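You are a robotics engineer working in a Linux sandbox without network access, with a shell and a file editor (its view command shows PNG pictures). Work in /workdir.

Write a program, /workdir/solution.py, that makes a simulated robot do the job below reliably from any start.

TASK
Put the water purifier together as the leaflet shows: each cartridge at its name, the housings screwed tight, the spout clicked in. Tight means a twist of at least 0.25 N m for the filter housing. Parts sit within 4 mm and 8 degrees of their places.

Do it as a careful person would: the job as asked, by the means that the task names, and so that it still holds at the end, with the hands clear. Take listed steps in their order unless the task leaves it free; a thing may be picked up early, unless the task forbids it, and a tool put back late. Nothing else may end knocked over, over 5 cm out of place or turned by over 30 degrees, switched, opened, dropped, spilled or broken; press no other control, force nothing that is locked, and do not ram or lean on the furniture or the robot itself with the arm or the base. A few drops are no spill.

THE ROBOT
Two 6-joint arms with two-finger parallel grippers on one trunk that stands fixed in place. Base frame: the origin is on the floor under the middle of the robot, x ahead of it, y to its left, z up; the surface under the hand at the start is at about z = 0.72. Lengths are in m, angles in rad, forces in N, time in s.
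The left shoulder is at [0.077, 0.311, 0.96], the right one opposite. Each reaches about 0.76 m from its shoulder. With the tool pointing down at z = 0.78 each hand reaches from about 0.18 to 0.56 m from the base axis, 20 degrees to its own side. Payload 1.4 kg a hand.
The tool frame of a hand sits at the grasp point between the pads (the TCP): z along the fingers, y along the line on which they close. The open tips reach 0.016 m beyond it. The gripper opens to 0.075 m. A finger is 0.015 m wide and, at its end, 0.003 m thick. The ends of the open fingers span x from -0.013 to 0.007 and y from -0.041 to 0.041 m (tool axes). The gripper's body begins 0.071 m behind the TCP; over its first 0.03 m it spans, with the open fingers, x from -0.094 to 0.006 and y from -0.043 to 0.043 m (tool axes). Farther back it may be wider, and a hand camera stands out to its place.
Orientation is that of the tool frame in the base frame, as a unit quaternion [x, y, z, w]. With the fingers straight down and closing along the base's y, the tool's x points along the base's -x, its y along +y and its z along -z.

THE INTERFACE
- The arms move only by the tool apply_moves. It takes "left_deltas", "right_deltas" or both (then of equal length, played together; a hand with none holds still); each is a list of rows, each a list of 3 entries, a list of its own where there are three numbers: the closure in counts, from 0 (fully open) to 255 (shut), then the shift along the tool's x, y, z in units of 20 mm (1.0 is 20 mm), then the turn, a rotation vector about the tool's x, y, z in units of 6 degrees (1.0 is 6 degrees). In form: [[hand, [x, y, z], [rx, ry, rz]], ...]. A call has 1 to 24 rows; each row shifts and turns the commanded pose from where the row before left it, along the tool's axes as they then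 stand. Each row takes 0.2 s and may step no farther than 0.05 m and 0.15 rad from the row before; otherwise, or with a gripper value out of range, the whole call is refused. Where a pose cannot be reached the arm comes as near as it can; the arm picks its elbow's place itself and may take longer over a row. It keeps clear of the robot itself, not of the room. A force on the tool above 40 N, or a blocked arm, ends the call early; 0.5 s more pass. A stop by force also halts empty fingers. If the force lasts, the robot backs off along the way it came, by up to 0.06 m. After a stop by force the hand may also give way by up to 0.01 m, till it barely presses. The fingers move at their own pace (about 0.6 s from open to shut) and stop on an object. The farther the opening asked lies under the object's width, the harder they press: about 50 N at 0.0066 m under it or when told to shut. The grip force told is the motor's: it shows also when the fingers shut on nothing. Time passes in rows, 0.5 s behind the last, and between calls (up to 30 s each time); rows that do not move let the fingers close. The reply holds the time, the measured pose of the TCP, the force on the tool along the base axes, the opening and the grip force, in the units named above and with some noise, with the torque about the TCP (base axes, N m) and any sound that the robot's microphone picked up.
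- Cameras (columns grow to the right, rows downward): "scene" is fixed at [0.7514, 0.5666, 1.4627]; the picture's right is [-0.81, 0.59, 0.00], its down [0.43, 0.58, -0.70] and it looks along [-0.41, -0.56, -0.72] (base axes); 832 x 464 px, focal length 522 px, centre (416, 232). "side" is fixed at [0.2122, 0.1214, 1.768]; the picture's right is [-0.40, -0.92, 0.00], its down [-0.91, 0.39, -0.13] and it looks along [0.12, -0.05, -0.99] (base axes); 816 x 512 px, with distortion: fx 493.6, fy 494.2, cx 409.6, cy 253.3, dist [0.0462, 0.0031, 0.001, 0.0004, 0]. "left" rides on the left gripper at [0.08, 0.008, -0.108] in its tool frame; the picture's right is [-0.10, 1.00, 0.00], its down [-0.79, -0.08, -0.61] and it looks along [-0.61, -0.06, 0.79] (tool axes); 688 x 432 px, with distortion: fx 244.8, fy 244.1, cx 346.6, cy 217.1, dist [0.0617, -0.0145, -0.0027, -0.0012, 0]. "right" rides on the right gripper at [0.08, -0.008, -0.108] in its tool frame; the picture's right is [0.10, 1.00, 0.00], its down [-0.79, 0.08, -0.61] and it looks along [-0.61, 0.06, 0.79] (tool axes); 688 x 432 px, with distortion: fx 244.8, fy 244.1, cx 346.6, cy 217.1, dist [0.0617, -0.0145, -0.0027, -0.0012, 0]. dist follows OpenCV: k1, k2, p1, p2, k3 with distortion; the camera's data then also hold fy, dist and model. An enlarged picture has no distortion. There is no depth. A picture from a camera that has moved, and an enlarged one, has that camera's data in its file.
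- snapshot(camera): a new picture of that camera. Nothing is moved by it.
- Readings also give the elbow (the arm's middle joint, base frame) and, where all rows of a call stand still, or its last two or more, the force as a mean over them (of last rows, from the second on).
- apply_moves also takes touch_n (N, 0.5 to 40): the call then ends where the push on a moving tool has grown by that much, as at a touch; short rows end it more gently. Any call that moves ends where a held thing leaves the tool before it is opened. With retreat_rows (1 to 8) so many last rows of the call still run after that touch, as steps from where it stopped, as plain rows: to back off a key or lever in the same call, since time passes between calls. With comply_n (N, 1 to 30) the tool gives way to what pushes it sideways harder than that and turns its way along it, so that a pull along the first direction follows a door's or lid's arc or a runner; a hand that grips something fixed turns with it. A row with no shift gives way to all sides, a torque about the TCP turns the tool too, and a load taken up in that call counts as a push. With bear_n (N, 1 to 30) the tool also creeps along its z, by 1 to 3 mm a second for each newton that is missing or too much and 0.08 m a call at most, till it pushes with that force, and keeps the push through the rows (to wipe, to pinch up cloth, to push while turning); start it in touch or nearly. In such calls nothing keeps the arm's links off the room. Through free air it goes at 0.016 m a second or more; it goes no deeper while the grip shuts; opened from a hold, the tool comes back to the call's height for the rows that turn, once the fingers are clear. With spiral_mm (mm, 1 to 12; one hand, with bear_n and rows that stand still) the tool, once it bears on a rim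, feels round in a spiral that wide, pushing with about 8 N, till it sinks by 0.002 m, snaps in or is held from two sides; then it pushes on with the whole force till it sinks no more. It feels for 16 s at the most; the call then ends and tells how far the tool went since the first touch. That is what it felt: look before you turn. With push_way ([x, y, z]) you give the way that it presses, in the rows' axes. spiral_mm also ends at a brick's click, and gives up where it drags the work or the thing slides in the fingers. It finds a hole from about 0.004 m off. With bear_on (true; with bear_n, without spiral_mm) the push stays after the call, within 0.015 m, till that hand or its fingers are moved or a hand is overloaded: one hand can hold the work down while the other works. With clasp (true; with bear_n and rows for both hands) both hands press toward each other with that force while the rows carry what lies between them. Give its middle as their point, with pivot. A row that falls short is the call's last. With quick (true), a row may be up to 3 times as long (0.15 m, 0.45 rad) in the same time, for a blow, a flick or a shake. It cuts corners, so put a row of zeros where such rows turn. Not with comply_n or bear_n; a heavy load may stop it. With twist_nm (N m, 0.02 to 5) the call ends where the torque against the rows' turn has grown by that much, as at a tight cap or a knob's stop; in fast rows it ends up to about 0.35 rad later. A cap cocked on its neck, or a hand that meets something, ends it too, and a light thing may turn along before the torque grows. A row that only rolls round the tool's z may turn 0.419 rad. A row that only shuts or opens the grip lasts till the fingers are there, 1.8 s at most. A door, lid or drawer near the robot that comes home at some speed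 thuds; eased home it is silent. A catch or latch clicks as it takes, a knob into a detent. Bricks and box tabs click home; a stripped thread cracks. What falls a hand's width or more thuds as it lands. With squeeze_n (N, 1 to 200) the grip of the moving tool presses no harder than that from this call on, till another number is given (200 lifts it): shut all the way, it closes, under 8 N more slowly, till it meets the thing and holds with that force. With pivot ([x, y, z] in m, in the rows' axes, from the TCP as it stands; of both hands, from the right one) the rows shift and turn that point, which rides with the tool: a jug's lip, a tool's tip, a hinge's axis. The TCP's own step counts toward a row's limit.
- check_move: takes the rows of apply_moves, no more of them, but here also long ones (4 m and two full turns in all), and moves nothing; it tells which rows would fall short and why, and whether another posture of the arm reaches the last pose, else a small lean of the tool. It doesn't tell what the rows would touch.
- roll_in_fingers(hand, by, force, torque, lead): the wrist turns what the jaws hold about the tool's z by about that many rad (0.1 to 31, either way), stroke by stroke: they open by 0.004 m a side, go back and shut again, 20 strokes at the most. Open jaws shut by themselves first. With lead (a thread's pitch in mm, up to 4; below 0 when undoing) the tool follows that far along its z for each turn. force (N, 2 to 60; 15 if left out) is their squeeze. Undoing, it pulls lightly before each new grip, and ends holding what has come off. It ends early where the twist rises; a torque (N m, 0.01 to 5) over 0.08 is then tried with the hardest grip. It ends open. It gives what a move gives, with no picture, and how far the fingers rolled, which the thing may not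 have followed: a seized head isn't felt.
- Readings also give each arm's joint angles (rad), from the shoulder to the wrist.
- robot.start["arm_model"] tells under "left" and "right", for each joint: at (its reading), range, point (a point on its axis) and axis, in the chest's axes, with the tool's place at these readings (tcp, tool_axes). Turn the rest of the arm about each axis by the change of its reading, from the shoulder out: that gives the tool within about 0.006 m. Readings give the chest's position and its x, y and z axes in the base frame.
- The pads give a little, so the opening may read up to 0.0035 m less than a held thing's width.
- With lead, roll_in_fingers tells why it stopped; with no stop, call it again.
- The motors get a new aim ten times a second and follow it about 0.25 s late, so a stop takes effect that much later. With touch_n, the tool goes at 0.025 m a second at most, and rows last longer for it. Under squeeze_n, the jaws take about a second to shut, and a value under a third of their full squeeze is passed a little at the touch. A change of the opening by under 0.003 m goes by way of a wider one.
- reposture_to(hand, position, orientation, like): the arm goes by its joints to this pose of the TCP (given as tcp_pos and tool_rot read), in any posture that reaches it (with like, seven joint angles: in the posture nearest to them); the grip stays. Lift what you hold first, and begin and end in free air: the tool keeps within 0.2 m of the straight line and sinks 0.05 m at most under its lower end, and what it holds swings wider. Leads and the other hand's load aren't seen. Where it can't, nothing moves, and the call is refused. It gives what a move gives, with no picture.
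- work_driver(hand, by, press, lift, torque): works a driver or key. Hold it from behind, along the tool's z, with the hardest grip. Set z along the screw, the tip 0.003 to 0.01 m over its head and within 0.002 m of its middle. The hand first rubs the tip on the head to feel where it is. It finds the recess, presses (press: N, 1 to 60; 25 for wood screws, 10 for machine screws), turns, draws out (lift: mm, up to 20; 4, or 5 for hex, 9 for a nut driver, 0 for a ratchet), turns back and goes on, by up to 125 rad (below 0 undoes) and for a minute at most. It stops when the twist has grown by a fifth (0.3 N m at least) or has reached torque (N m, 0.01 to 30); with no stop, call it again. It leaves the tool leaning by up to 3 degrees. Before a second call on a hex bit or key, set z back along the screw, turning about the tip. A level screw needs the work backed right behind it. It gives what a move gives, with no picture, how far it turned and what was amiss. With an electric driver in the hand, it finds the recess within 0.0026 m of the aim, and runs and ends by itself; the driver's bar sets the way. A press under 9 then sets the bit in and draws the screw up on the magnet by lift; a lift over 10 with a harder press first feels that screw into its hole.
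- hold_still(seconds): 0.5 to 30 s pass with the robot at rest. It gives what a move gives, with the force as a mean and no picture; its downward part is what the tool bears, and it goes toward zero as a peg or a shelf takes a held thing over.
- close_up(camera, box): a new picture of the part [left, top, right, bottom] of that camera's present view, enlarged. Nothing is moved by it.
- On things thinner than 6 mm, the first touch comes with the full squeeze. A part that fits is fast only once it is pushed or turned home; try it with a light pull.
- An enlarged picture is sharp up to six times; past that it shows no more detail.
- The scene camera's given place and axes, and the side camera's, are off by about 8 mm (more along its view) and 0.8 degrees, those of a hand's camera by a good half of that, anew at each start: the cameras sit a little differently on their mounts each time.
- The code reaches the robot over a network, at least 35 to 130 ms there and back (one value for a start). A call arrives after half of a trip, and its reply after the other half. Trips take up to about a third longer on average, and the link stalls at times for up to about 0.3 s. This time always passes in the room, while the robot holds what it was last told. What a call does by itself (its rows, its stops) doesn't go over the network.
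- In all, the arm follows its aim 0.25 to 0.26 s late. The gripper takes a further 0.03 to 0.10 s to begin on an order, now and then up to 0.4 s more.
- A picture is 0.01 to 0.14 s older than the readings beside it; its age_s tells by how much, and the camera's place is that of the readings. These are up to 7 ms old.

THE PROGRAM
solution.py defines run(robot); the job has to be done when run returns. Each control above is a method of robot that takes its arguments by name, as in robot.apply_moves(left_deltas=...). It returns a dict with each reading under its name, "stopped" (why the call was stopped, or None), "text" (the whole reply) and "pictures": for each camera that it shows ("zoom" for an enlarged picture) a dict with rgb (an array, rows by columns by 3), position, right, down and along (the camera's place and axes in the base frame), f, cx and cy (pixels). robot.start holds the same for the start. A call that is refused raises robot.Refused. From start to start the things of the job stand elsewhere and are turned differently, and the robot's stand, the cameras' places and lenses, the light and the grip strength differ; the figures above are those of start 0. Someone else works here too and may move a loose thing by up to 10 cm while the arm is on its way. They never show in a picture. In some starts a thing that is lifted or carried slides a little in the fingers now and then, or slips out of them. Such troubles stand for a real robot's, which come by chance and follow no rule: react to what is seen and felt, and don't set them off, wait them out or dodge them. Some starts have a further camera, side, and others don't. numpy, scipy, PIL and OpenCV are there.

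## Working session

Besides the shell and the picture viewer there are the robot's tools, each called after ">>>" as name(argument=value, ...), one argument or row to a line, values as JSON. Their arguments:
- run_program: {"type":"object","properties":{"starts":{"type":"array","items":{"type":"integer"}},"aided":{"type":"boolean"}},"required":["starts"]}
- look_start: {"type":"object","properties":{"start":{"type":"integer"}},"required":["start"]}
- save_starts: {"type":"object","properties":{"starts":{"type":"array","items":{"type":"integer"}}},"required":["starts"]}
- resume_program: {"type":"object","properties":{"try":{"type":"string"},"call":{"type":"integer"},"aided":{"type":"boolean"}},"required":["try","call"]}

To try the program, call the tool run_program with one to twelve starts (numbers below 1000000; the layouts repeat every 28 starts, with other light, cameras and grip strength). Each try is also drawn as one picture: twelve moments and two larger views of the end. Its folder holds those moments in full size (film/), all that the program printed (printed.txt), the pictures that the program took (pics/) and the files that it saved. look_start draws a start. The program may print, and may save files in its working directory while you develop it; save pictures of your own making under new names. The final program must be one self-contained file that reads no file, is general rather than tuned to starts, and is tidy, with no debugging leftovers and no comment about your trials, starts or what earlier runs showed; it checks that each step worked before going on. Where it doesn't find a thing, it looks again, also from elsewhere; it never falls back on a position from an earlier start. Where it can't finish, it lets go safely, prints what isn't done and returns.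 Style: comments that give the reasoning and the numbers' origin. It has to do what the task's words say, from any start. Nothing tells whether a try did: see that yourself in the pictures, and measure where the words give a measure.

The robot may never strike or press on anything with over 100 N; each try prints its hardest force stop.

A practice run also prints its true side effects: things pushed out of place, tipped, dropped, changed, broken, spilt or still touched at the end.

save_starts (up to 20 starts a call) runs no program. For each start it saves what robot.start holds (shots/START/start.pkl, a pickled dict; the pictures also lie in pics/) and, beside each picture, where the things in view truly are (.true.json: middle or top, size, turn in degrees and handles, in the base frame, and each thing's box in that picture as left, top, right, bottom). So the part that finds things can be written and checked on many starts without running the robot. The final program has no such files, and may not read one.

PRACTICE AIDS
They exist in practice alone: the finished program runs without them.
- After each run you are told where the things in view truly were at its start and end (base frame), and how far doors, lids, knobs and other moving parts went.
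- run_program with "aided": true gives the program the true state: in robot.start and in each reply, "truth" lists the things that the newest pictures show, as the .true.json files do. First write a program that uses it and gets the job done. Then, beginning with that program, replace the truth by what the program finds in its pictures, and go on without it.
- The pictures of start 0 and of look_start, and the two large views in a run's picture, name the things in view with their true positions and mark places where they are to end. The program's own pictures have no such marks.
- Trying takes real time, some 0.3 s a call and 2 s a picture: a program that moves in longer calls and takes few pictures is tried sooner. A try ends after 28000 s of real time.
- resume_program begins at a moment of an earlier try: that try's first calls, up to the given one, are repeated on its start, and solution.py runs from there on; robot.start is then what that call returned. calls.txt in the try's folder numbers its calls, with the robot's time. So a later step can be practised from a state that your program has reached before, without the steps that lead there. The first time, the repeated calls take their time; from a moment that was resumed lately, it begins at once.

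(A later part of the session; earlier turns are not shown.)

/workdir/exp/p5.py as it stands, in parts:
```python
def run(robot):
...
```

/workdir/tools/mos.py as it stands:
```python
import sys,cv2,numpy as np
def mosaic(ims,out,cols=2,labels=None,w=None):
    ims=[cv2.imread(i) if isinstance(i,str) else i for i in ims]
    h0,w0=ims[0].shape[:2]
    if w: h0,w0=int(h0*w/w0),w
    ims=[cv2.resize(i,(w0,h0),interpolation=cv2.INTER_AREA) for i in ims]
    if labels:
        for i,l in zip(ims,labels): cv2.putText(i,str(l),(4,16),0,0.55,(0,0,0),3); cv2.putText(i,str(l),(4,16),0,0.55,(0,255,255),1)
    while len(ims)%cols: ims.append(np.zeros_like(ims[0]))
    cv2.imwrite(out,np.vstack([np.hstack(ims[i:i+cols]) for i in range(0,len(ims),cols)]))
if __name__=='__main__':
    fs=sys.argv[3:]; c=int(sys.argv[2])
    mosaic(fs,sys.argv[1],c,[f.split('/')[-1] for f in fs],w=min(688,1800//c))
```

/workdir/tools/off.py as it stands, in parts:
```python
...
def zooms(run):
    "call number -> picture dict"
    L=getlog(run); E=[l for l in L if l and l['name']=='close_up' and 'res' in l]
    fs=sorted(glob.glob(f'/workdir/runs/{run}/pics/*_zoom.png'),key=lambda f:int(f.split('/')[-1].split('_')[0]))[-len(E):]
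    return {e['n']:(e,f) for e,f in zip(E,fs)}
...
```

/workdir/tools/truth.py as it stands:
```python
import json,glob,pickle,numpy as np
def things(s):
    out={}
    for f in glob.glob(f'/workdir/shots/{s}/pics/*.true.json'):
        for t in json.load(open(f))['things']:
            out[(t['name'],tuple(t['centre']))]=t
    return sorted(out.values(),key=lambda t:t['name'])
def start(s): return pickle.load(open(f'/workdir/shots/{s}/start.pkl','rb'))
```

>>> run_program(
  starts=[0,6,8,11],
  aided=true,
)

```text
start 0: the program ran to its end; ended at 418 s after 293 calls; force stops 0; side effects: none; picture: runs/021_start0/film.png
truly, at the start (base frame, m): purifier base middle [0.357, -0.06, 0.745], turned 26.0 degrees; seal ring middle [0.363, 0.251, 0.738], turned -95.0 degrees; sediment cartridge middle [0.405, 0.445, 0.77], turned -48.0 degrees; end plug middle [0.236, 0.099, 0.733], turned -8.0 degrees; seal ring middle [0.453, 0.243, 0.738], turned -95.0 degrees; carbon cartridge middle [0.482, 0.387, 0.778], turned -22.0 degrees; end plug middle [0.568, 0.024, 0.733], turned -44.0 degrees; seal ring middle [0.542, 0.235, 0.738], turned -95.0 degrees; mineral cartridge middle [0.265, 0.344, 0.77], turned -43.0 degrees; end plug middle [0.477, 0.115, 0.733], turned -111.0 degrees; filter housing middle [0.33, -0.253, 0.794], turned -94.0 degrees; filter housing middle [0.435, -0.271, 0.794], turned -74.0 degrees; filter housing middle [0.592, -0.192, 0.786], turned -177.0 degrees; purifier spout middle [0.315, -0.342, 0.834], turned -94.0 degrees; housing board middle [0.417, -0.299, 0.736], turned -94.0 degrees; side rail middle [0.44, 0.611, 0.742], turned 0.0 degrees
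truly, at the end (base frame, m): purifier base middle [0.357, -0.06, 0.745], turned 26.0 degrees; seal ring middle [0.265, -0.097, 0.752], turned -153.0 degrees; sediment cartridge middle [0.265, -0.096, 0.8], turned -139.0 degrees; end plug middle [0.265, -0.096, 0.852], turned 8.0 degrees; seal ring middle [0.341, -0.06, 0.752], turned -129.0 degrees; carbon cartridge middle [0.31, 0.037, 0.738], turned -165.0 degrees; end plug middle [0.568, 0.024, 0.733], turned -44.0 degrees; seal ring middle [0.416, -0.023, 0.752], turned -152.0 degrees; mineral cartridge middle [0.416, -0.022, 0.8], turned -113.0 degrees; end plug middle [0.575, 0.122, 0.732], turned -103.0 degrees; filter housing middle [0.33, -0.253, 0.794], turned -94.0 degrees; filter housing middle [0.435, -0.271, 0.794], turned -74.0 degrees; filter housing middle [0.592, -0.192, 0.786], turned -177.0 degrees; purifier spout middle [0.315, -0.342, 0.834], turned -94.0 degrees; cartridge board middle [0.458, 0.307, 0.731], turned -95.0 degrees; water purifier leaflet middle [0.736, 0.088, 0.853], turned -96.0 degrees

start 6: the program ran to its end; ended at 412 s after 275 calls; force stops 0; side effects: none; picture: runs/021_start6/film.png
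truly, at the start (base frame, m): purifier base middle [0.468, 0.067, 0.745], turned -90.0 degrees; seal ring middle [0.377, 0.275, 0.738], turned -89.0 degrees; sediment cartridge middle [0.452, 0.495, 0.77], turned 42.0 degrees; end plug middle [0.247, 0.293, 0.733], turned 101.0 degrees; seal ring middle [0.467, 0.277, 0.738], turned -89.0 degrees; carbon cartridge middle [0.548, 0.506, 0.77], turned 141.0 degrees; end plug middle [0.579, 0.157, 0.733], turned -110.0 degrees; seal ring middle [0.557, 0.279, 0.738], turned -89.0 degrees; mineral cartridge middle [0.269, 0.425, 0.77], turned -68.0 degrees; end plug middle [0.304, 0.516, 0.733], turned -122.0 degrees; filter housing middle [0.244, -0.18, 0.786], turned 117.0 degrees; filter housing middle [0.338, -0.118, 0.786], turned 17.0 degrees; filter housing middle [0.463, -0.28, 0.794], turned 176.0 degrees; purifier spout middle [0.38, -0.334, 0.834], turned -88.0 degrees; cartridge board middle [0.466, 0.341, 0.731], turned -89.0 degrees; housing board middle [0.477, -0.281, 0.736], turned -88.0 degrees
truly, at the end (base frame, m): purifier base middle [0.468, 0.067, 0.745], turned -90.0 degrees; seal ring middle [0.476, 0.165, 0.752], turned -103.0 degrees; sediment cartridge middle [0.477, 0.165, 0.8], turned 5.0 degrees; end plug middle [0.247, 0.293, 0.733], turned 101.0 degrees; seal ring middle [0.476, 0.081, 0.752], turned -122.0 degrees; carbon cartridge middle [0.476, 0.082, 0.8], turned 60.0 degrees; end plug middle [0.477, 0.081, 0.852], turned -98.0 degrees; seal ring middle [0.474, -0.002, 0.752], turned -119.0 degrees; mineral cartridge middle [0.475, -0.002, 0.8], turned 157.0 degrees; end plug middle [0.475, -0.002, 0.852], turned 164.0 degrees; filter housing middle [0.244, -0.18, 0.786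], turned 117.0 degrees; filter housing middle [0.338, -0.118, 0.786], turned 17.0 degrees; filter housing middle [0.463, -0.28, 0.794], turned 176.0 degrees; purifier spout middle [0.38, -0.334, 0.834], turned -88.0 degrees; water purifier leaflet middle [0.738, 0.095, 0.853], turned -90.0 degrees; housing board middle [0.477, -0.281, 0.736], turned -88.0 degrees

start 8: the program ran to its end; ended at 181 s after 119 calls; force stops 0; side effects: none; picture: runs/021_start8/film.png
truly, at the start (base frame, m): purifier base middle [0.405, 0.089, 0.745], turned -84.0 degrees; seal ring middle [0.321, 0.305, 0.738], turned -91.0 degrees; sediment cartridge middle [0.375, 0.503, 0.77], turned 87.0 degrees; end plug middle [0.283, 0.034, 0.733], turned -169.0 degrees; seal ring middle [0.411, 0.304, 0.738], turned -91.0 degrees; carbon cartridge middle [0.388, 0.404, 0.778], turned 56.0 degrees; end plug middle [0.59, 0.073, 0.733], turned 121.0 degrees; seal ring middle [0.501, 0.304, 0.738], turned -91.0 degrees; mineral cartridge middle [0.328, 0.409, 0.778], turned 8.0 degrees; end plug middle [0.483, 0.526, 0.733], turned -83.0 degrees; filter housing middle [0.342, -0.249, 0.794], turned -171.0 degrees; filter housing middle [0.484, -0.125, 0.747], turned 176.0 degrees; filter housing middle [0.546, -0.107, 0.747], turned -8.0 degrees; purifier spout middle [0.348, -0.322, 0.834], turned -95.0 degrees; cartridge board middle [0.411, 0.368, 0.731], turned -91.0 degrees; housing board middle [0.45, -0.281, 0.736], turned -95.0 degrees
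truly, at the end (base frame, m): purifier base middle [0.405, 0.089, 0.745], turned -84.0 degrees; seal ring middle [0.404, 0.187, 0.752], turned -106.0 degrees; sediment cartridge middle [0.375, 0.503, 0.77], turned 87.0 degrees; end plug middle [0.283, 0.034, 0.733], turned -169.0 degrees; seal ring middle [0.412, 0.104, 0.76], turned -119.0 degrees; carbon cartridge middle [0.421, 0.282, 0.753], turned -11.0 degrees; end plug middle [0.59, 0.073, 0.733], turned 121.0 degrees; seal ring middle [0.42, 0.02, 0.752], turned -128.0 degrees; mineral cartridge middle [0.328, 0.409, 0.778], turned 8.0 degrees; end plug middle [0.483, 0.526, 0.733], turned -83.0 degrees; filter housing middle [0.342, -0.249, 0.794], turned -171.0 degrees; filter housing middle [0.484, -0.125, 0.747], turned 176.0 degrees; filter housing middle [0.546, -0.107, 0.747], turned -8.0 degrees; purifier spout middle [0.348, -0.322, 0.834], turned -95.0 degrees; cartridge board middle [0.411, 0.368, 0.731], turned -90.0 degrees; water purifier leaflet middle [0.735, 0.106, 0.853], turned -93.0 degrees

start 11: the program ran to its end; ended at 425 s after 306 calls; force stops 0; side effects: none; picture: runs/021_start11/film.png
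truly, at the start (base frame, m): purifier base middle [0.417, -0.14, 0.745], turned -103.0 degrees; seal ring middle [0.273, 0.086, 0.738], turned -87.0 degrees; sediment cartridge middle [0.54, 0.324, 0.77], turned 155.0 degrees; end plug middle [0.266, -0.121, 0.733], turned -67.0 degrees; seal ring middle [0.363, 0.091, 0.738], turned -87.0 degrees; carbon cartridge middle [0.59, 0.189, 0.77], turned 169.0 degrees; end plug middle [0.199, -0.031, 0.733], turned -62.0 degrees; seal ring middle [0.453, 0.095, 0.738], turned -87.0 degrees; mineral cartridge middle [0.31, 0.3, 0.77], turned -85.0 degrees; end plug middle [0.211, 0.112, 0.733], turned -1.0 degrees; filter housing middle [0.216, -0.289, 0.786], turned -97.0 degrees; filter housing middle [0.371, -0.383, 0.794], turned -26.0 degrees; filter housing middle [0.396, -0.477, 0.794], turned 39.0 degrees; purifier spout middle [0.273, -0.496, 0.834], turned -92.0 degrees; housing board middle [0.373, -0.449, 0.736], turned -92.0 degrees; cartridge board middle [0.36, 0.155, 0.731], turned -87.0 degrees
truly, at the end (base frame, m): purifier base middle [0.417, -0.14, 0.745], turned -103.0 degrees; seal ring middle [0.446, -0.046, 0.752], turned -123.0 degrees; sediment cartridge middle [0.446, -0.046, 0.8], turned 108.0 degrees; end plug middle [0.446, -0.046, 0.852], turned -35.0 degrees; seal ring middle [0.428, -0.128, 0.752], turned -101.0 degrees; carbon cartridge middle [0.427, -0.128, 0.8], turned 109.0 degrees; end plug middle [0.199, -0.031, 0.733], turned -62.0 degrees; seal ring middle [0.41, -0.21, 0.752], turned -102.0 degrees; mineral cartridge middle [0.409, -0.21, 0.8], turned 138.0 degrees; end plug middle [0.211, 0.112, 0.733], turned -1.0 degrees; filter housing middle [0.216, -0.289, 0.786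], turned -97.0 degrees; filter housing middle [0.371, -0.383, 0.794], turned -26.0 degrees; filter housing middle [0.396, -0.477, 0.794], turned 39.0 degrees; purifier spout middle [0.273, -0.496, 0.834], turned -92.0 degrees; cartridge board middle [0.359, 0.155, 0.731], turned -87.0 degrees; side rail middle [0.39, 0.461, 0.742], turned 0.0 degrees
```

```bash
cd /workdir; for s in 0 6 8 11; do echo == $s; grep -hE "DROP|PUSH|RESULT|TROUBLE|plan|wall|CHECK|STOP|SOUND|gripped|None" runs/021_start$s/notes.txt; done
```

```text
== 0
15 observe sediment cartridge None
15 observe end plug None
15 observe end plug None
15 observe end plug None
15 observe sediment cartridge None
17 CHECKPOINT survey 17
17 plan seal ring 0.534 left 20
24 gripped 0.0542 50.1 [ 0.9 -2.   2.2  0.5 -0.4 -1.7]
53 DROP 0 [-0.2 -0.   1.5] -> True [ 0.41  -0.059  0.256] [-0.423 -0.169]
54 plan seal ring 0.5207 left 20
60 gripped 0.0549 49.5 [ 3.1 -3.5 -5.2 -0.1 -1.3 -0.3]
71 DROP 1 [0.2 0.  2.2] -> True [0.351 0.083 0.459] [-0.31   0.021]
72 plan seal ring 0.5484 left 20
79 gripped 0.0539 50 [11.1 -5.2 -0.5  0.3 -0.6  0.5]
117 DROP 2 [ 0.1 -0.8  3.7] -> True [0.407 0.148 0.336] [-0.384  0.007]
118 CHECKPOINT rings 118
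118 plan sediment cartridge 0.2604 left 20
124 gripped 0.0344 24.7 [-0.2 -7.1 -2.4  0.6  0.9 -1.9]
127 held sediment cartridge None
128 held sediment cartridge None
133 held sediment cartridge None
135 held sediment cartridge None
136 PUSH sediment cartridge [0.4 0.  2.7] -> [ 0.9  1.1 -1. ] [-0.7  0.6  6.7]
140 observe sediment cartridge None
140 RESULT sediment cartridge False [-0.012  0.009  0.002] [ 0. -0.]
140 plan carbon cartridge 0.2929 left 20
145 gripped 0.0354 24.2 [-3.  -2.9  0.7  0.2 -0.4  0.2]
178 PUSH carbon cartridge [-0.4  0.1  2.5] -> [ 1.   1.2 16.1] [ 1.5 -0.1 15.2]
187 PUSH carbon cartridge [0.4 0.3 4.1] -> [ 3.3  1.4 16.3] [-0.3  0.2 15.6]
194 PUSH carbon cartridge [ 0.3 -0.2  4.1] -> [ 3.3  2.3 16.6] [ 0.4  0.  16.5]
198 observe carbon cartridge None
198 RESULT carbon cartridge False [-0.018  0.01   0.001] [ 0. -0.]
198 plan mineral cartridge 0.3709 left 10
207 gripped 0.0358 23.4 [-5.6 -1.2 -4.1  0.  -0.1  1. ]
230 PUSH mineral cartridge [-0.5 -0.2  3.9] -> [ 1.1 -0.3  3.7] [ 2.1 -1.7  7. ]
238 PUSH mineral cartridge [0.3 0.2 4.4] -> [ 0.5 -1.1  4.2] [ 0.6 -2.6  6.4]
248 PUSH mineral cartridge [-0.   0.   1.1] -> [ 0.1 -0.1  3.9] [ 3.5 -1.7  7.4]
252 RESULT mineral cartridge True [-0.9  0.1 -1.1] [0.232 0.117]
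252 CHECKPOINT carts 252
252 plan end plug 0.4797 left 10
259 gripped 0.014 19.9 [16.2  8.   9.  -0.1 -0.3 -0.4]
263 observe sediment cartridge None
271 observe sediment cartridge None
275 observe sediment cartridge None
278 observe sediment cartridge None
279 PUSH end plug [ 0.2 -0.3  4.4] -> [2.8 0.1 9.4] [ 2.3 -4.4  9.2]
284 observe sediment cartridge None
285 PUSH end plug [-0.1  0.2  4.4] -> [-0.5  0.3 -1.8] [0.7 0.7 4.7]
289 observe sediment cartridge None
289 RESULT end plug True [ 0.6 -0.2  1.1] [ 1.1 -0.1]
289 plan end plug 0.6455 left 30
291 observe end plug None
291 TROUBLE plugs 1 the end plug is not where it was
291 plan end plug 0.3835 left 20
293 observe end plug None
293 TROUBLE plugs 2 the end plug is not where it was
293 CHECKPOINT plugs 293
293 wall 798 robot 712
== 6
15 observe spout None
15 observe end plug None
15 observe housing None
15 observe housing None
17 CHECKPOINT survey 17
17 plan seal ring 0.5182 left 20
23 gripped 0.0542 44.3 [-1.1 -0.3  0.2  0.8 -0.1  0.3]
38 DROP 0 [0.1 0.1 3.3] -> True [0.258 0.158 0.165] [-0.123 -0.137]
39 plan seal ring 0.5141 left 20
44 gripped 0.054 43.9 [-1.  -0.3 -0.6  1.8  0.2  0.5]
63 DROP 1 [0.2 0.1 1.6] -> True [0.388 0.048 0.458] [-0.129 -0.016]
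64 plan seal ring 0.5476 left 20
69 gripped 0.0541 43.8 [ 0.1 -8.7 -1.5  3.5 -0.4  1.1]
106 DROP 2 [ 0.  -0.2  3.6] -> True [ 1.1 -0.2  0.5] [-0.203  0.148]
107 CHECKPOINT rings 107
107 plan sediment cartridge 0.2262 left 20
114 gripped 0.0351 21.8 [ 2.8 -1.7  2.9  0.7  0.3  0.4]
117 held sediment cartridge None
118 held sediment cartridge None
125 held sediment cartridge None
128 held sediment cartridge None
129 PUSH sediment cartridge [ 0.1 -0.1  2.1] -> [ 0.9  0.4 -1.7] [-0.1 -0.4  1.1]
133 observe sediment cartridge None
133 RESULT sediment cartridge False [ 0.    -0.007 -0.   ] [-0. -0.]
133 plan carbon cartridge 0.3199 left 20
140 gripped 0.0343 22.4 [ 0.6  1.  -0.8 -0.4 -0.7  1.7]
154 PUSH carbon cartridge [ 0.4 -0.3  2.1] -> [ 1.5 -0.9 -1.3] [-1.4 -0.3  4. ]
158 RESULT carbon cartridge True [-0.864 -0.588 -0.991] [ 0.697 -0.084]
158 plan mineral cartridge 0.3619 left 20
167 gripped 0.0351 21.6 [ 4.8  0.   3.  -0.3  0.5 -0.7]
183 PUSH mineral cartridge [-0.2 -0.3  3.2] -> [ 1.4 -0.2 -0.4] [-0.8 -0.6  1.9]
187 RESULT mineral cartridge True [ 0.245 -0.247 -0.404] [ 0.554 -0.125]
187 CHECKPOINT carts 187
187 plan end plug 0.5185 left 10
193 TROUBLE plugs 0 a pose was out of reach
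193 plan end plug 0.4281 left 20
201 gripped 0.0139 16.9 [ -8.8 -10.    1.    0.5   0.4   0.8]
228 held end plug None
238 PUSH end plug [ 0.1 -0.   2.4] -> [-1.   0.   1.3] [ 6.1 -2.7  1.1]
242 RESULT end plug True [-0.242 -0.239  0.469] [0.705 0.321]
242 plan end plug 0.4136 left 20
247 gripped 0.0138 17 [-2.3  0.5 -0.2  1.   0.6 -1.5]
271 PUSH end plug [-0.3 -0.2  4.4] -> [-2.1 -0.6  0.3] [ 6.6 -5.   1. ]
275 RESULT end plug True [-1.   0.1 -0.6] [ 1.6 -0.4]
275 CHECKPOINT plugs 275
275 wall 753 robot 669
== 8
15 observe sediment cartridge None
15 observe sediment cartridge None
17 CHECKPOINT survey 17
17 plan seal ring 0.5343 left 10
25 gripped 0.0547 40.1 [ 1.5 -0.  -3.1 -0.6 -0.4 -0.3]
51 DROP 0 [-0.2 -0.2  3.5] -> True [-0.248 -0.19   0.189] [-0.399 -0.06 ]
52 plan seal ring 0.5147 left 20
57 gripped 0.0544 40.1 [ 0.4 -2.9 -0.5  2.1 -0.   0.6]
76 observe seal ring None
76 DROP 1 [-0.3  0.1  3.5] -> False [ 0.002  0.    -0.   ] [-0. -0.]
77 plan seal ring 0.5208 left 20
84 gripped 0.0541 40.9 [ 3.7 -1.  -5.2 -0.4 -0.4  0.9]
109 DROP 2 [-0.1  0.3  1.8] -> True [0.177 0.286 0.329] [-0.494 -0.063]
110 CHECKPOINT rings 110
110 plan sediment cartridge 0.2541 left 10
112 observe sediment cartridge None
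112 TROUBLE carts 0 the sediment cartridge is not where it was
112 plan carbon cartridge 0.298 left 10
117 gripped 0.0345 22.4 [ 1.2 -0.9  0.5  0.3  0.4 -0.7]
119 STOPPED apply_moves stopped in row 8 (left hand): the held thing left the tool; the commanded pose is now the measured one
119 TROUBLE carts 1 stopped in row 8 (left hand): the held thing left the tool; the commanded pose is now the measured one
119 wall 335 robot 283
== 11
15 observe sediment cartridge None
15 observe mineral cartridge None
15 observe seal ring None
15 observe mineral cartridge None
15 observe end plug None
15 observe end plug None
15 observe end plug None
15 observe seal ring None
15 observe seal ring None
15 observe seal ring None
15 observe sediment cartridge None
15 observe end plug None
15 observe seal ring None
15 observe seal ring None
15 observe end plug None
15 observe sediment cartridge None
15 observe seal ring None
15 observe seal ring None
17 CHECKPOINT survey 17
17 plan seal ring 0.4862 right 20
30 gripped 0.0538 39.7 [-17.4  -9.3  -8.9   2.6  -3.9   1.4]
44 DROP 0 [ 0.1 -0.2  1.7] -> True [ 0.693 -0.178  0.335] [-0.323  0.065]
45 plan seal ring 0.5358 right 20
52 gripped 0.054 41 [ 4.  -1.7 -3.4  0.7 -0.   0.8]
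93 DROP 1 [ 0.1 -0.2  3.9] -> True [-0.165 -0.19   0.121] [ 0.017 -0.32 ]
94 plan seal ring 0.5836 right 20
104 gripped 0.054 40.2 [12.8 -1.  -3.1  2.4  0.9  0.2]
126 DROP 2 [-0.1 -0.1  3.3] -> True [ 0.016 -0.091  0.652] [ 0.176 -0.11 ]
127 CHECKPOINT rings 127
127 plan sediment cartridge 0.2651 left 20
135 gripped 0.0341 23.3 [-1.9 -4.   2.9  0.4 -0.2  0.3]
138 held sediment cartridge None
139 held sediment cartridge None
149 held sediment cartridge None
158 held sediment cartridge None
163 held sediment cartridge None
164 PUSH sediment cartridge [-0.4 -0.2  2.8] -> [ 2.2  0.2 -1.3] [-0.5 -0.6  5.3]
168 observe sediment cartridge None
168 RESULT sediment cartridge False [-0.009  0.003  0.   ] [-0. -0.]
168 plan carbon cartridge 0.6266 left 30
175 gripped 0.0346 21.7 [-3.2  0.9 -2.9 -0.4  0.5  1.1]
192 PUSH carbon cartridge [-0.  -0.1  1.4] -> [ 0.9  1.  -1.4] [ 0.6 -0.8  0.7]
196 RESULT carbon cartridge True [-0.2  0.5 -1.3] [ 0.264 -0.177]
196 plan mineral cartridge 1.396 left 40
203 gripped 0.0347 21.8 [-1.9  1.6  1.2 -0.8  0.3 -0.6]
244 PUSH mineral cartridge [0.1 0.1 2. ] -> [ 0.8  0.4 -2.4] [ 1.5 -1.1  3.7]
248 RESULT mineral cartridge True [-0.5  0.1 -1.3] [-0.21  -0.202]
248 CHECKPOINT carts 248
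248 plan end plug 0.4395 left 20
256 gripped 0.014 17.2 [-0.6 -6.1 -0.5  0.2 -0.9  0.9]
260 observe sediment cartridge None
270 observe sediment cartridge None
278 observe sediment cartridge None
287 observe sediment cartridge None
294 observe sediment cartridge None
297 observe sediment cartridge None
298 PUSH end plug [-0.2  0.4  2.3] -> [-2.9  1.3  0.4] [ 4.  -2.8  1. ]
302 observe sediment cartridge None
302 RESULT end plug True [0.872 0.259 0.529] [ 1.6 -0.2]
302 plan end plug inf
302 TROUBLE plugs 1 no plan
302 plan end plug 1.754 right 40
306 observe end plug None
306 TROUBLE plugs 2 the end plug is not where it was
306 CHECKPOINT plugs 306
306 wall 797 robot 711
```

```bash
cd /workdir && sed -n '/^140 plan/,/^198 plan/p' runs/021_start0/notes.txt | grep -v pulse | cut -c1-150; python3 tools/mos.py view/m.png 3 runs/021_start0/fit_0{128,135,140,149,177,193,198,291,293}.jpg runs/021_start8/fit_0{076,112,114}.jpg; ls runs/021_start0/fit_01[4-9]* runs/021_start8/fit_01*
```

```text
140 plan carbon cartridge 0.2929 left 20
140 travel left 2 [0.456 0.375 0.851]
142 observe carbon cartridge (0.85 181)
142   surprise 3.2 shift [ 1.7  0.5 -2.1]
144 settle [-0.13  -0.567  0.182] -> [-0.13  -0.567  0.182] [-0.134 -0.128 -0.15 ] 0
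145 gripped 0.0354 24.2 [-3.  -2.9  0.7  0.2 -0.4  0.2]
146 travel left 2 [ 0.323 -0.059  0.863]
148 held carbon cartridge (0.91 101 [ 1.7 -3.5 -2.3 -0.7  0.7 -0.1])
148 observe base (0.84 228)
148   surprise 2.4 shift [-1.8  0.1  0.9]
149 held carbon cartridge (0.82 123 [ 0.3 -1.3 -0.4  0.2 -0.3 -0.2])
149 observe base (0.78 255)
149   surprise 2.9 shift [-1.8  0.   1. ]
153 settle [-1.6  3.2 -2.7] -> [-0.  -0.  -1.5] [ 0.23  -0.217 -0.069] 3
154 held carbon cartridge (0.75 77 [  1.  -21.   -1.4  -0.5   0.2   1.9])
154 observe base (0.81 251)
154   surprise 1.4 shift [-0.525  0.494  0.575]
154 ALIGN [-0.971  0.926 -0.807] tilt [0.958 0.055]
157 settle [ 0.7  0.3 -1.4] -> [ 0.367 -0.057 -0.643] [-0.218 -0.056  0.128] 2
158 held carbon cartridge (0.78 80 [-0.3 24.2  0.6  0.6 -0.3 -1.6])
158 observe base (0.81 249)
158   surprise 1 shift [-0.433  0.337  0.223]
158 ALIGN [0.6 0.  3.5] tilt [-1.1  0.1]
161 settle [-0.134  0.611  0.532] -> [ 0.143 -0.147  0.519] [ 0.958  0.134 -0.008] 3
162 held carbon cartridge (0.8 80 [  2.6 -35.2  -2.9  -4.3  -0.9   2.1])
162 observe base (0.82 261)
162   surprise 1 shift [-0.242  0.095  0.043]
162 ALIGN [-5.2  1.   3. ] tilt [ 1.1 -0.2]
170 settle [-0.  -5.3  0. ] -> [ 0.542 -0.371 -0.189] [ 0.057 -0.42   0.014] 8
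171 held carbon cartridge (0.8 79 [ 0.2 11.3 -0.3  0.1  0.3 -0.4])
171 observe base (0.82 255)
171   surprise 1.1 shift [-0.328  0.393  0.242]
171 ALIGN [ 0.1 -0.9  3. ] tilt [-0.661  0.392]
176 settle [0.864 0.267 0.04 ] -> [ 0.294  0.147 -0.078] [ 0.658 -0.071 -0.024] 5
177 held carbon cartridge (0.81 81 [  0.4 -11.5  -0.2  -0.1  -0.3   0.6])
177 observe base (0.81 252)
177   surprise 0.7 shift [-0.242  0.111  0.161]
177 ALIGN [-0.4  0.1  2.5] tilt [0.049 0.165]
178 PUSH carbon cartridge [-0.4  0.1  2.5] -> [ 1.   1.2 16.1] [ 1.5 -0.1 15.2]
185 settle [ 0.9 -0.9  4. ] -> [-0.053  0.235  0.722] [ 0.069 -0.243 -0.062] 6
186 held carbon cartridge (0.8 81 [ 1.   8.3 -1.3  0.   0.2 -0.6])
186 observe base (0.82 256)
186   surprise 0.8 shift [0.321 0.193 0.019]
186 ALIGN [0.4 0.3 4.1] tilt [-0.52   0.133]
187 PUSH carbon cartridge [0.4 0.3 4.1] -> [ 3.3  1.4 16.3] [-0.3  0.2 15.6]
190 settle [-1.5  0.6 -2. ] -> [-0.194 -0.087  0.962] [ 0.349 -0.292 -0.118] 2
191 held carbon cartridge (0.82 83 [  1.7 -15.   -1.9  -0.7   0.1   0.7])
191 observe base (0.8 250)
191   surprise 1.2 shift [-0.231  0.457  0.345]
191 ALIGN [-0.5 -0.4  3.5] tilt [0.555 0.226]
192 settle [ 0.528 -0.426  0.519] -> [ 0.298 -0.171  0.513] [-0.456 -0.285 -0.002] 1
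193 held carbon cartridge (0.79 80 [-1.2 14.4  2.   0.4  0.1 -0.8])
193 observe base (0.8 247)
193   surprise 0.8 shift [-0.139  0.431  0.294]
193 ALIGN [ 0.3 -0.2  4.1] tilt [-0.327  0.308]
194 PUSH carbon cartridge [ 0.3 -0.2  4.1] -> [ 3.3  2.3 16.6] [ 0.4  0.  16.5]
198 observe base (0.84 303)
198   surprise 3.4 shift [ 1.9  0.5 -0.8]
198 observe carbon cartridge None
198 RESULT carbon cartridge False [-0.018  0.01   0.001] [ 0. -0.]
198 plan mineral cartridge 0.3709 left 10
runs/021_start0/fit_0140.jpg
runs/021_start0/fit_0142.jpg
runs/021_start0/fit_0148.jpg
runs/021_start0/fit_0149.jpg
runs/021_start0/fit_0154.jpg
runs/021_start0/fit_0158.jpg
runs/021_start0/fit_0162.jpg
runs/021_start0/fit_0171.jpg
runs/021_start0/fit_0177.jpg
runs/021_start0/fit_0186.jpg
runs/021_start0/fit_0191.jpg
runs/021_start0/fit_0193.jpg
runs/021_start0/fit_0198.jpg
runs/021_start8/fit_0104.jpg
runs/021_start8/fit_0107.jpg
runs/021_start8/fit_0109.jpg
runs/021_start8/fit_0112.jpg
runs/021_start8/fit_0114.jpg
```

View /workdir/view/m.png

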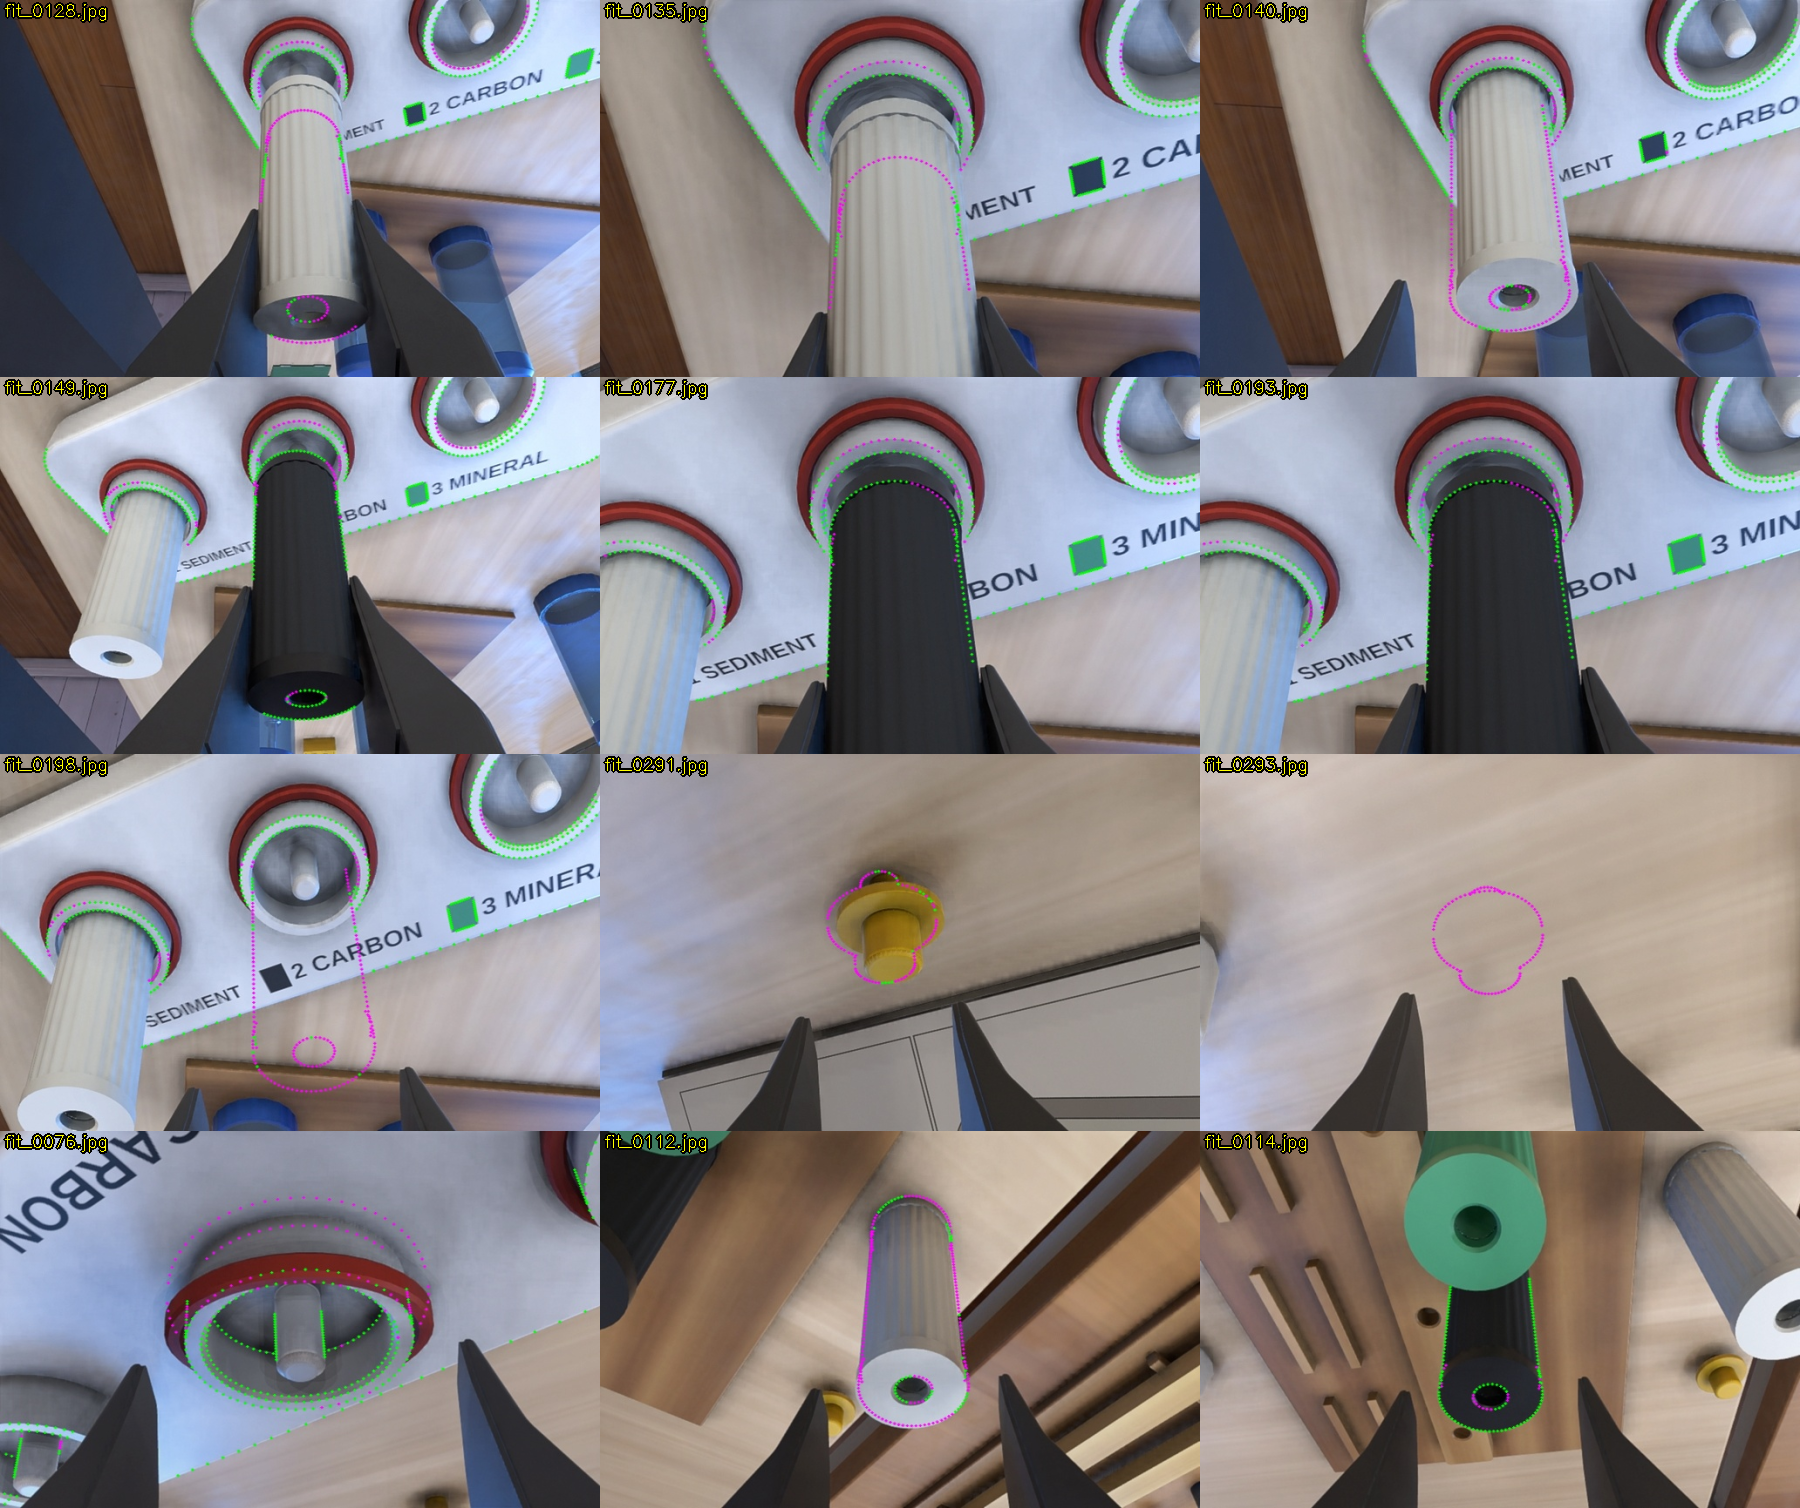

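```bash
cd /workdir && export OMP_NUM_THREADS=1 && grep -E "^(12[0-9]|2[0-4][0-9]|2[5-9][0-9]) (observe|held) [smce]" runs/021_start6/notes.txt | cut -c1-70 | head -50; python3 - <<'E'
import sys; sys.path.insert(0,'/workdir/tools')
exec(open('/workdir/tools/off.py').read())
import subprocess
Z6=zooms('021_start6'); Z0=zooms('021_start0')
subprocess.run(['python3','tools/mos.py','view/m.png','2']+[Z6[n][1] for n in (133,182,187,237,242)]+[Z0[291][1]])
E
```

```text
125 held sediment cartridge None
128 held sediment cartridge None
204 held end plug (0.76 25 [  7.3 -57.7  -8.6  -1.6  -0.5   0.6])
205 held end plug (0.74 49 [ 6.1  0.1 -7.7  0.8 -0.1 -1.3])
205 observe carbon cartridge (0.81 117)
215 held end plug (0.67 46 [-2.9 17.7  3.8  0.9 -0.2 -0. ])
215 observe carbon cartridge (0.87 89)
224 held end plug (0.68 46 [-0.449 -0.657  0.614 -0.439  0.178  0.191]
224 observe carbon cartridge (0.85 95)
228 held end plug None
228 observe carbon cartridge (0.85 93)
237 held end plug (0.68 47 [-1.1  7.7  1.7  0.3  0.1 -0.3])
237 observe carbon cartridge (0.89 98)
242 observe carbon cartridge (0.94 105)
242 observe end plug (0.78 74)
244 observe end plug (0.9 88)
250 held end plug (0.79 26 [  0.4 -50.8  -0.2  -0.5  -0.7   0.9])
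251 held end plug (0.69 47 [ 4.9 -5.4 -5.4 -0.2 -0.3  0.6])
251 observe mineral cartridge (0.82 120)
261 held end plug (0.65 43 [-0.1 19.8  0.2  0.5  0.2  0.5])
261 observe mineral cartridge (0.89 93)
268 held end plug (0.67 46 [-3.9  9.2  5.1  0.2  0.3 -0.4])
268 observe mineral cartridge (0.85 96)
270 held end plug (0.68 47 [-6.4 -2.   8.4 -0.1  0.2  0.4])
270 observe mineral cartridge (0.85 99)
275 observe mineral cartridge (0.88 102)
275 observe end plug (0.81 74)
```

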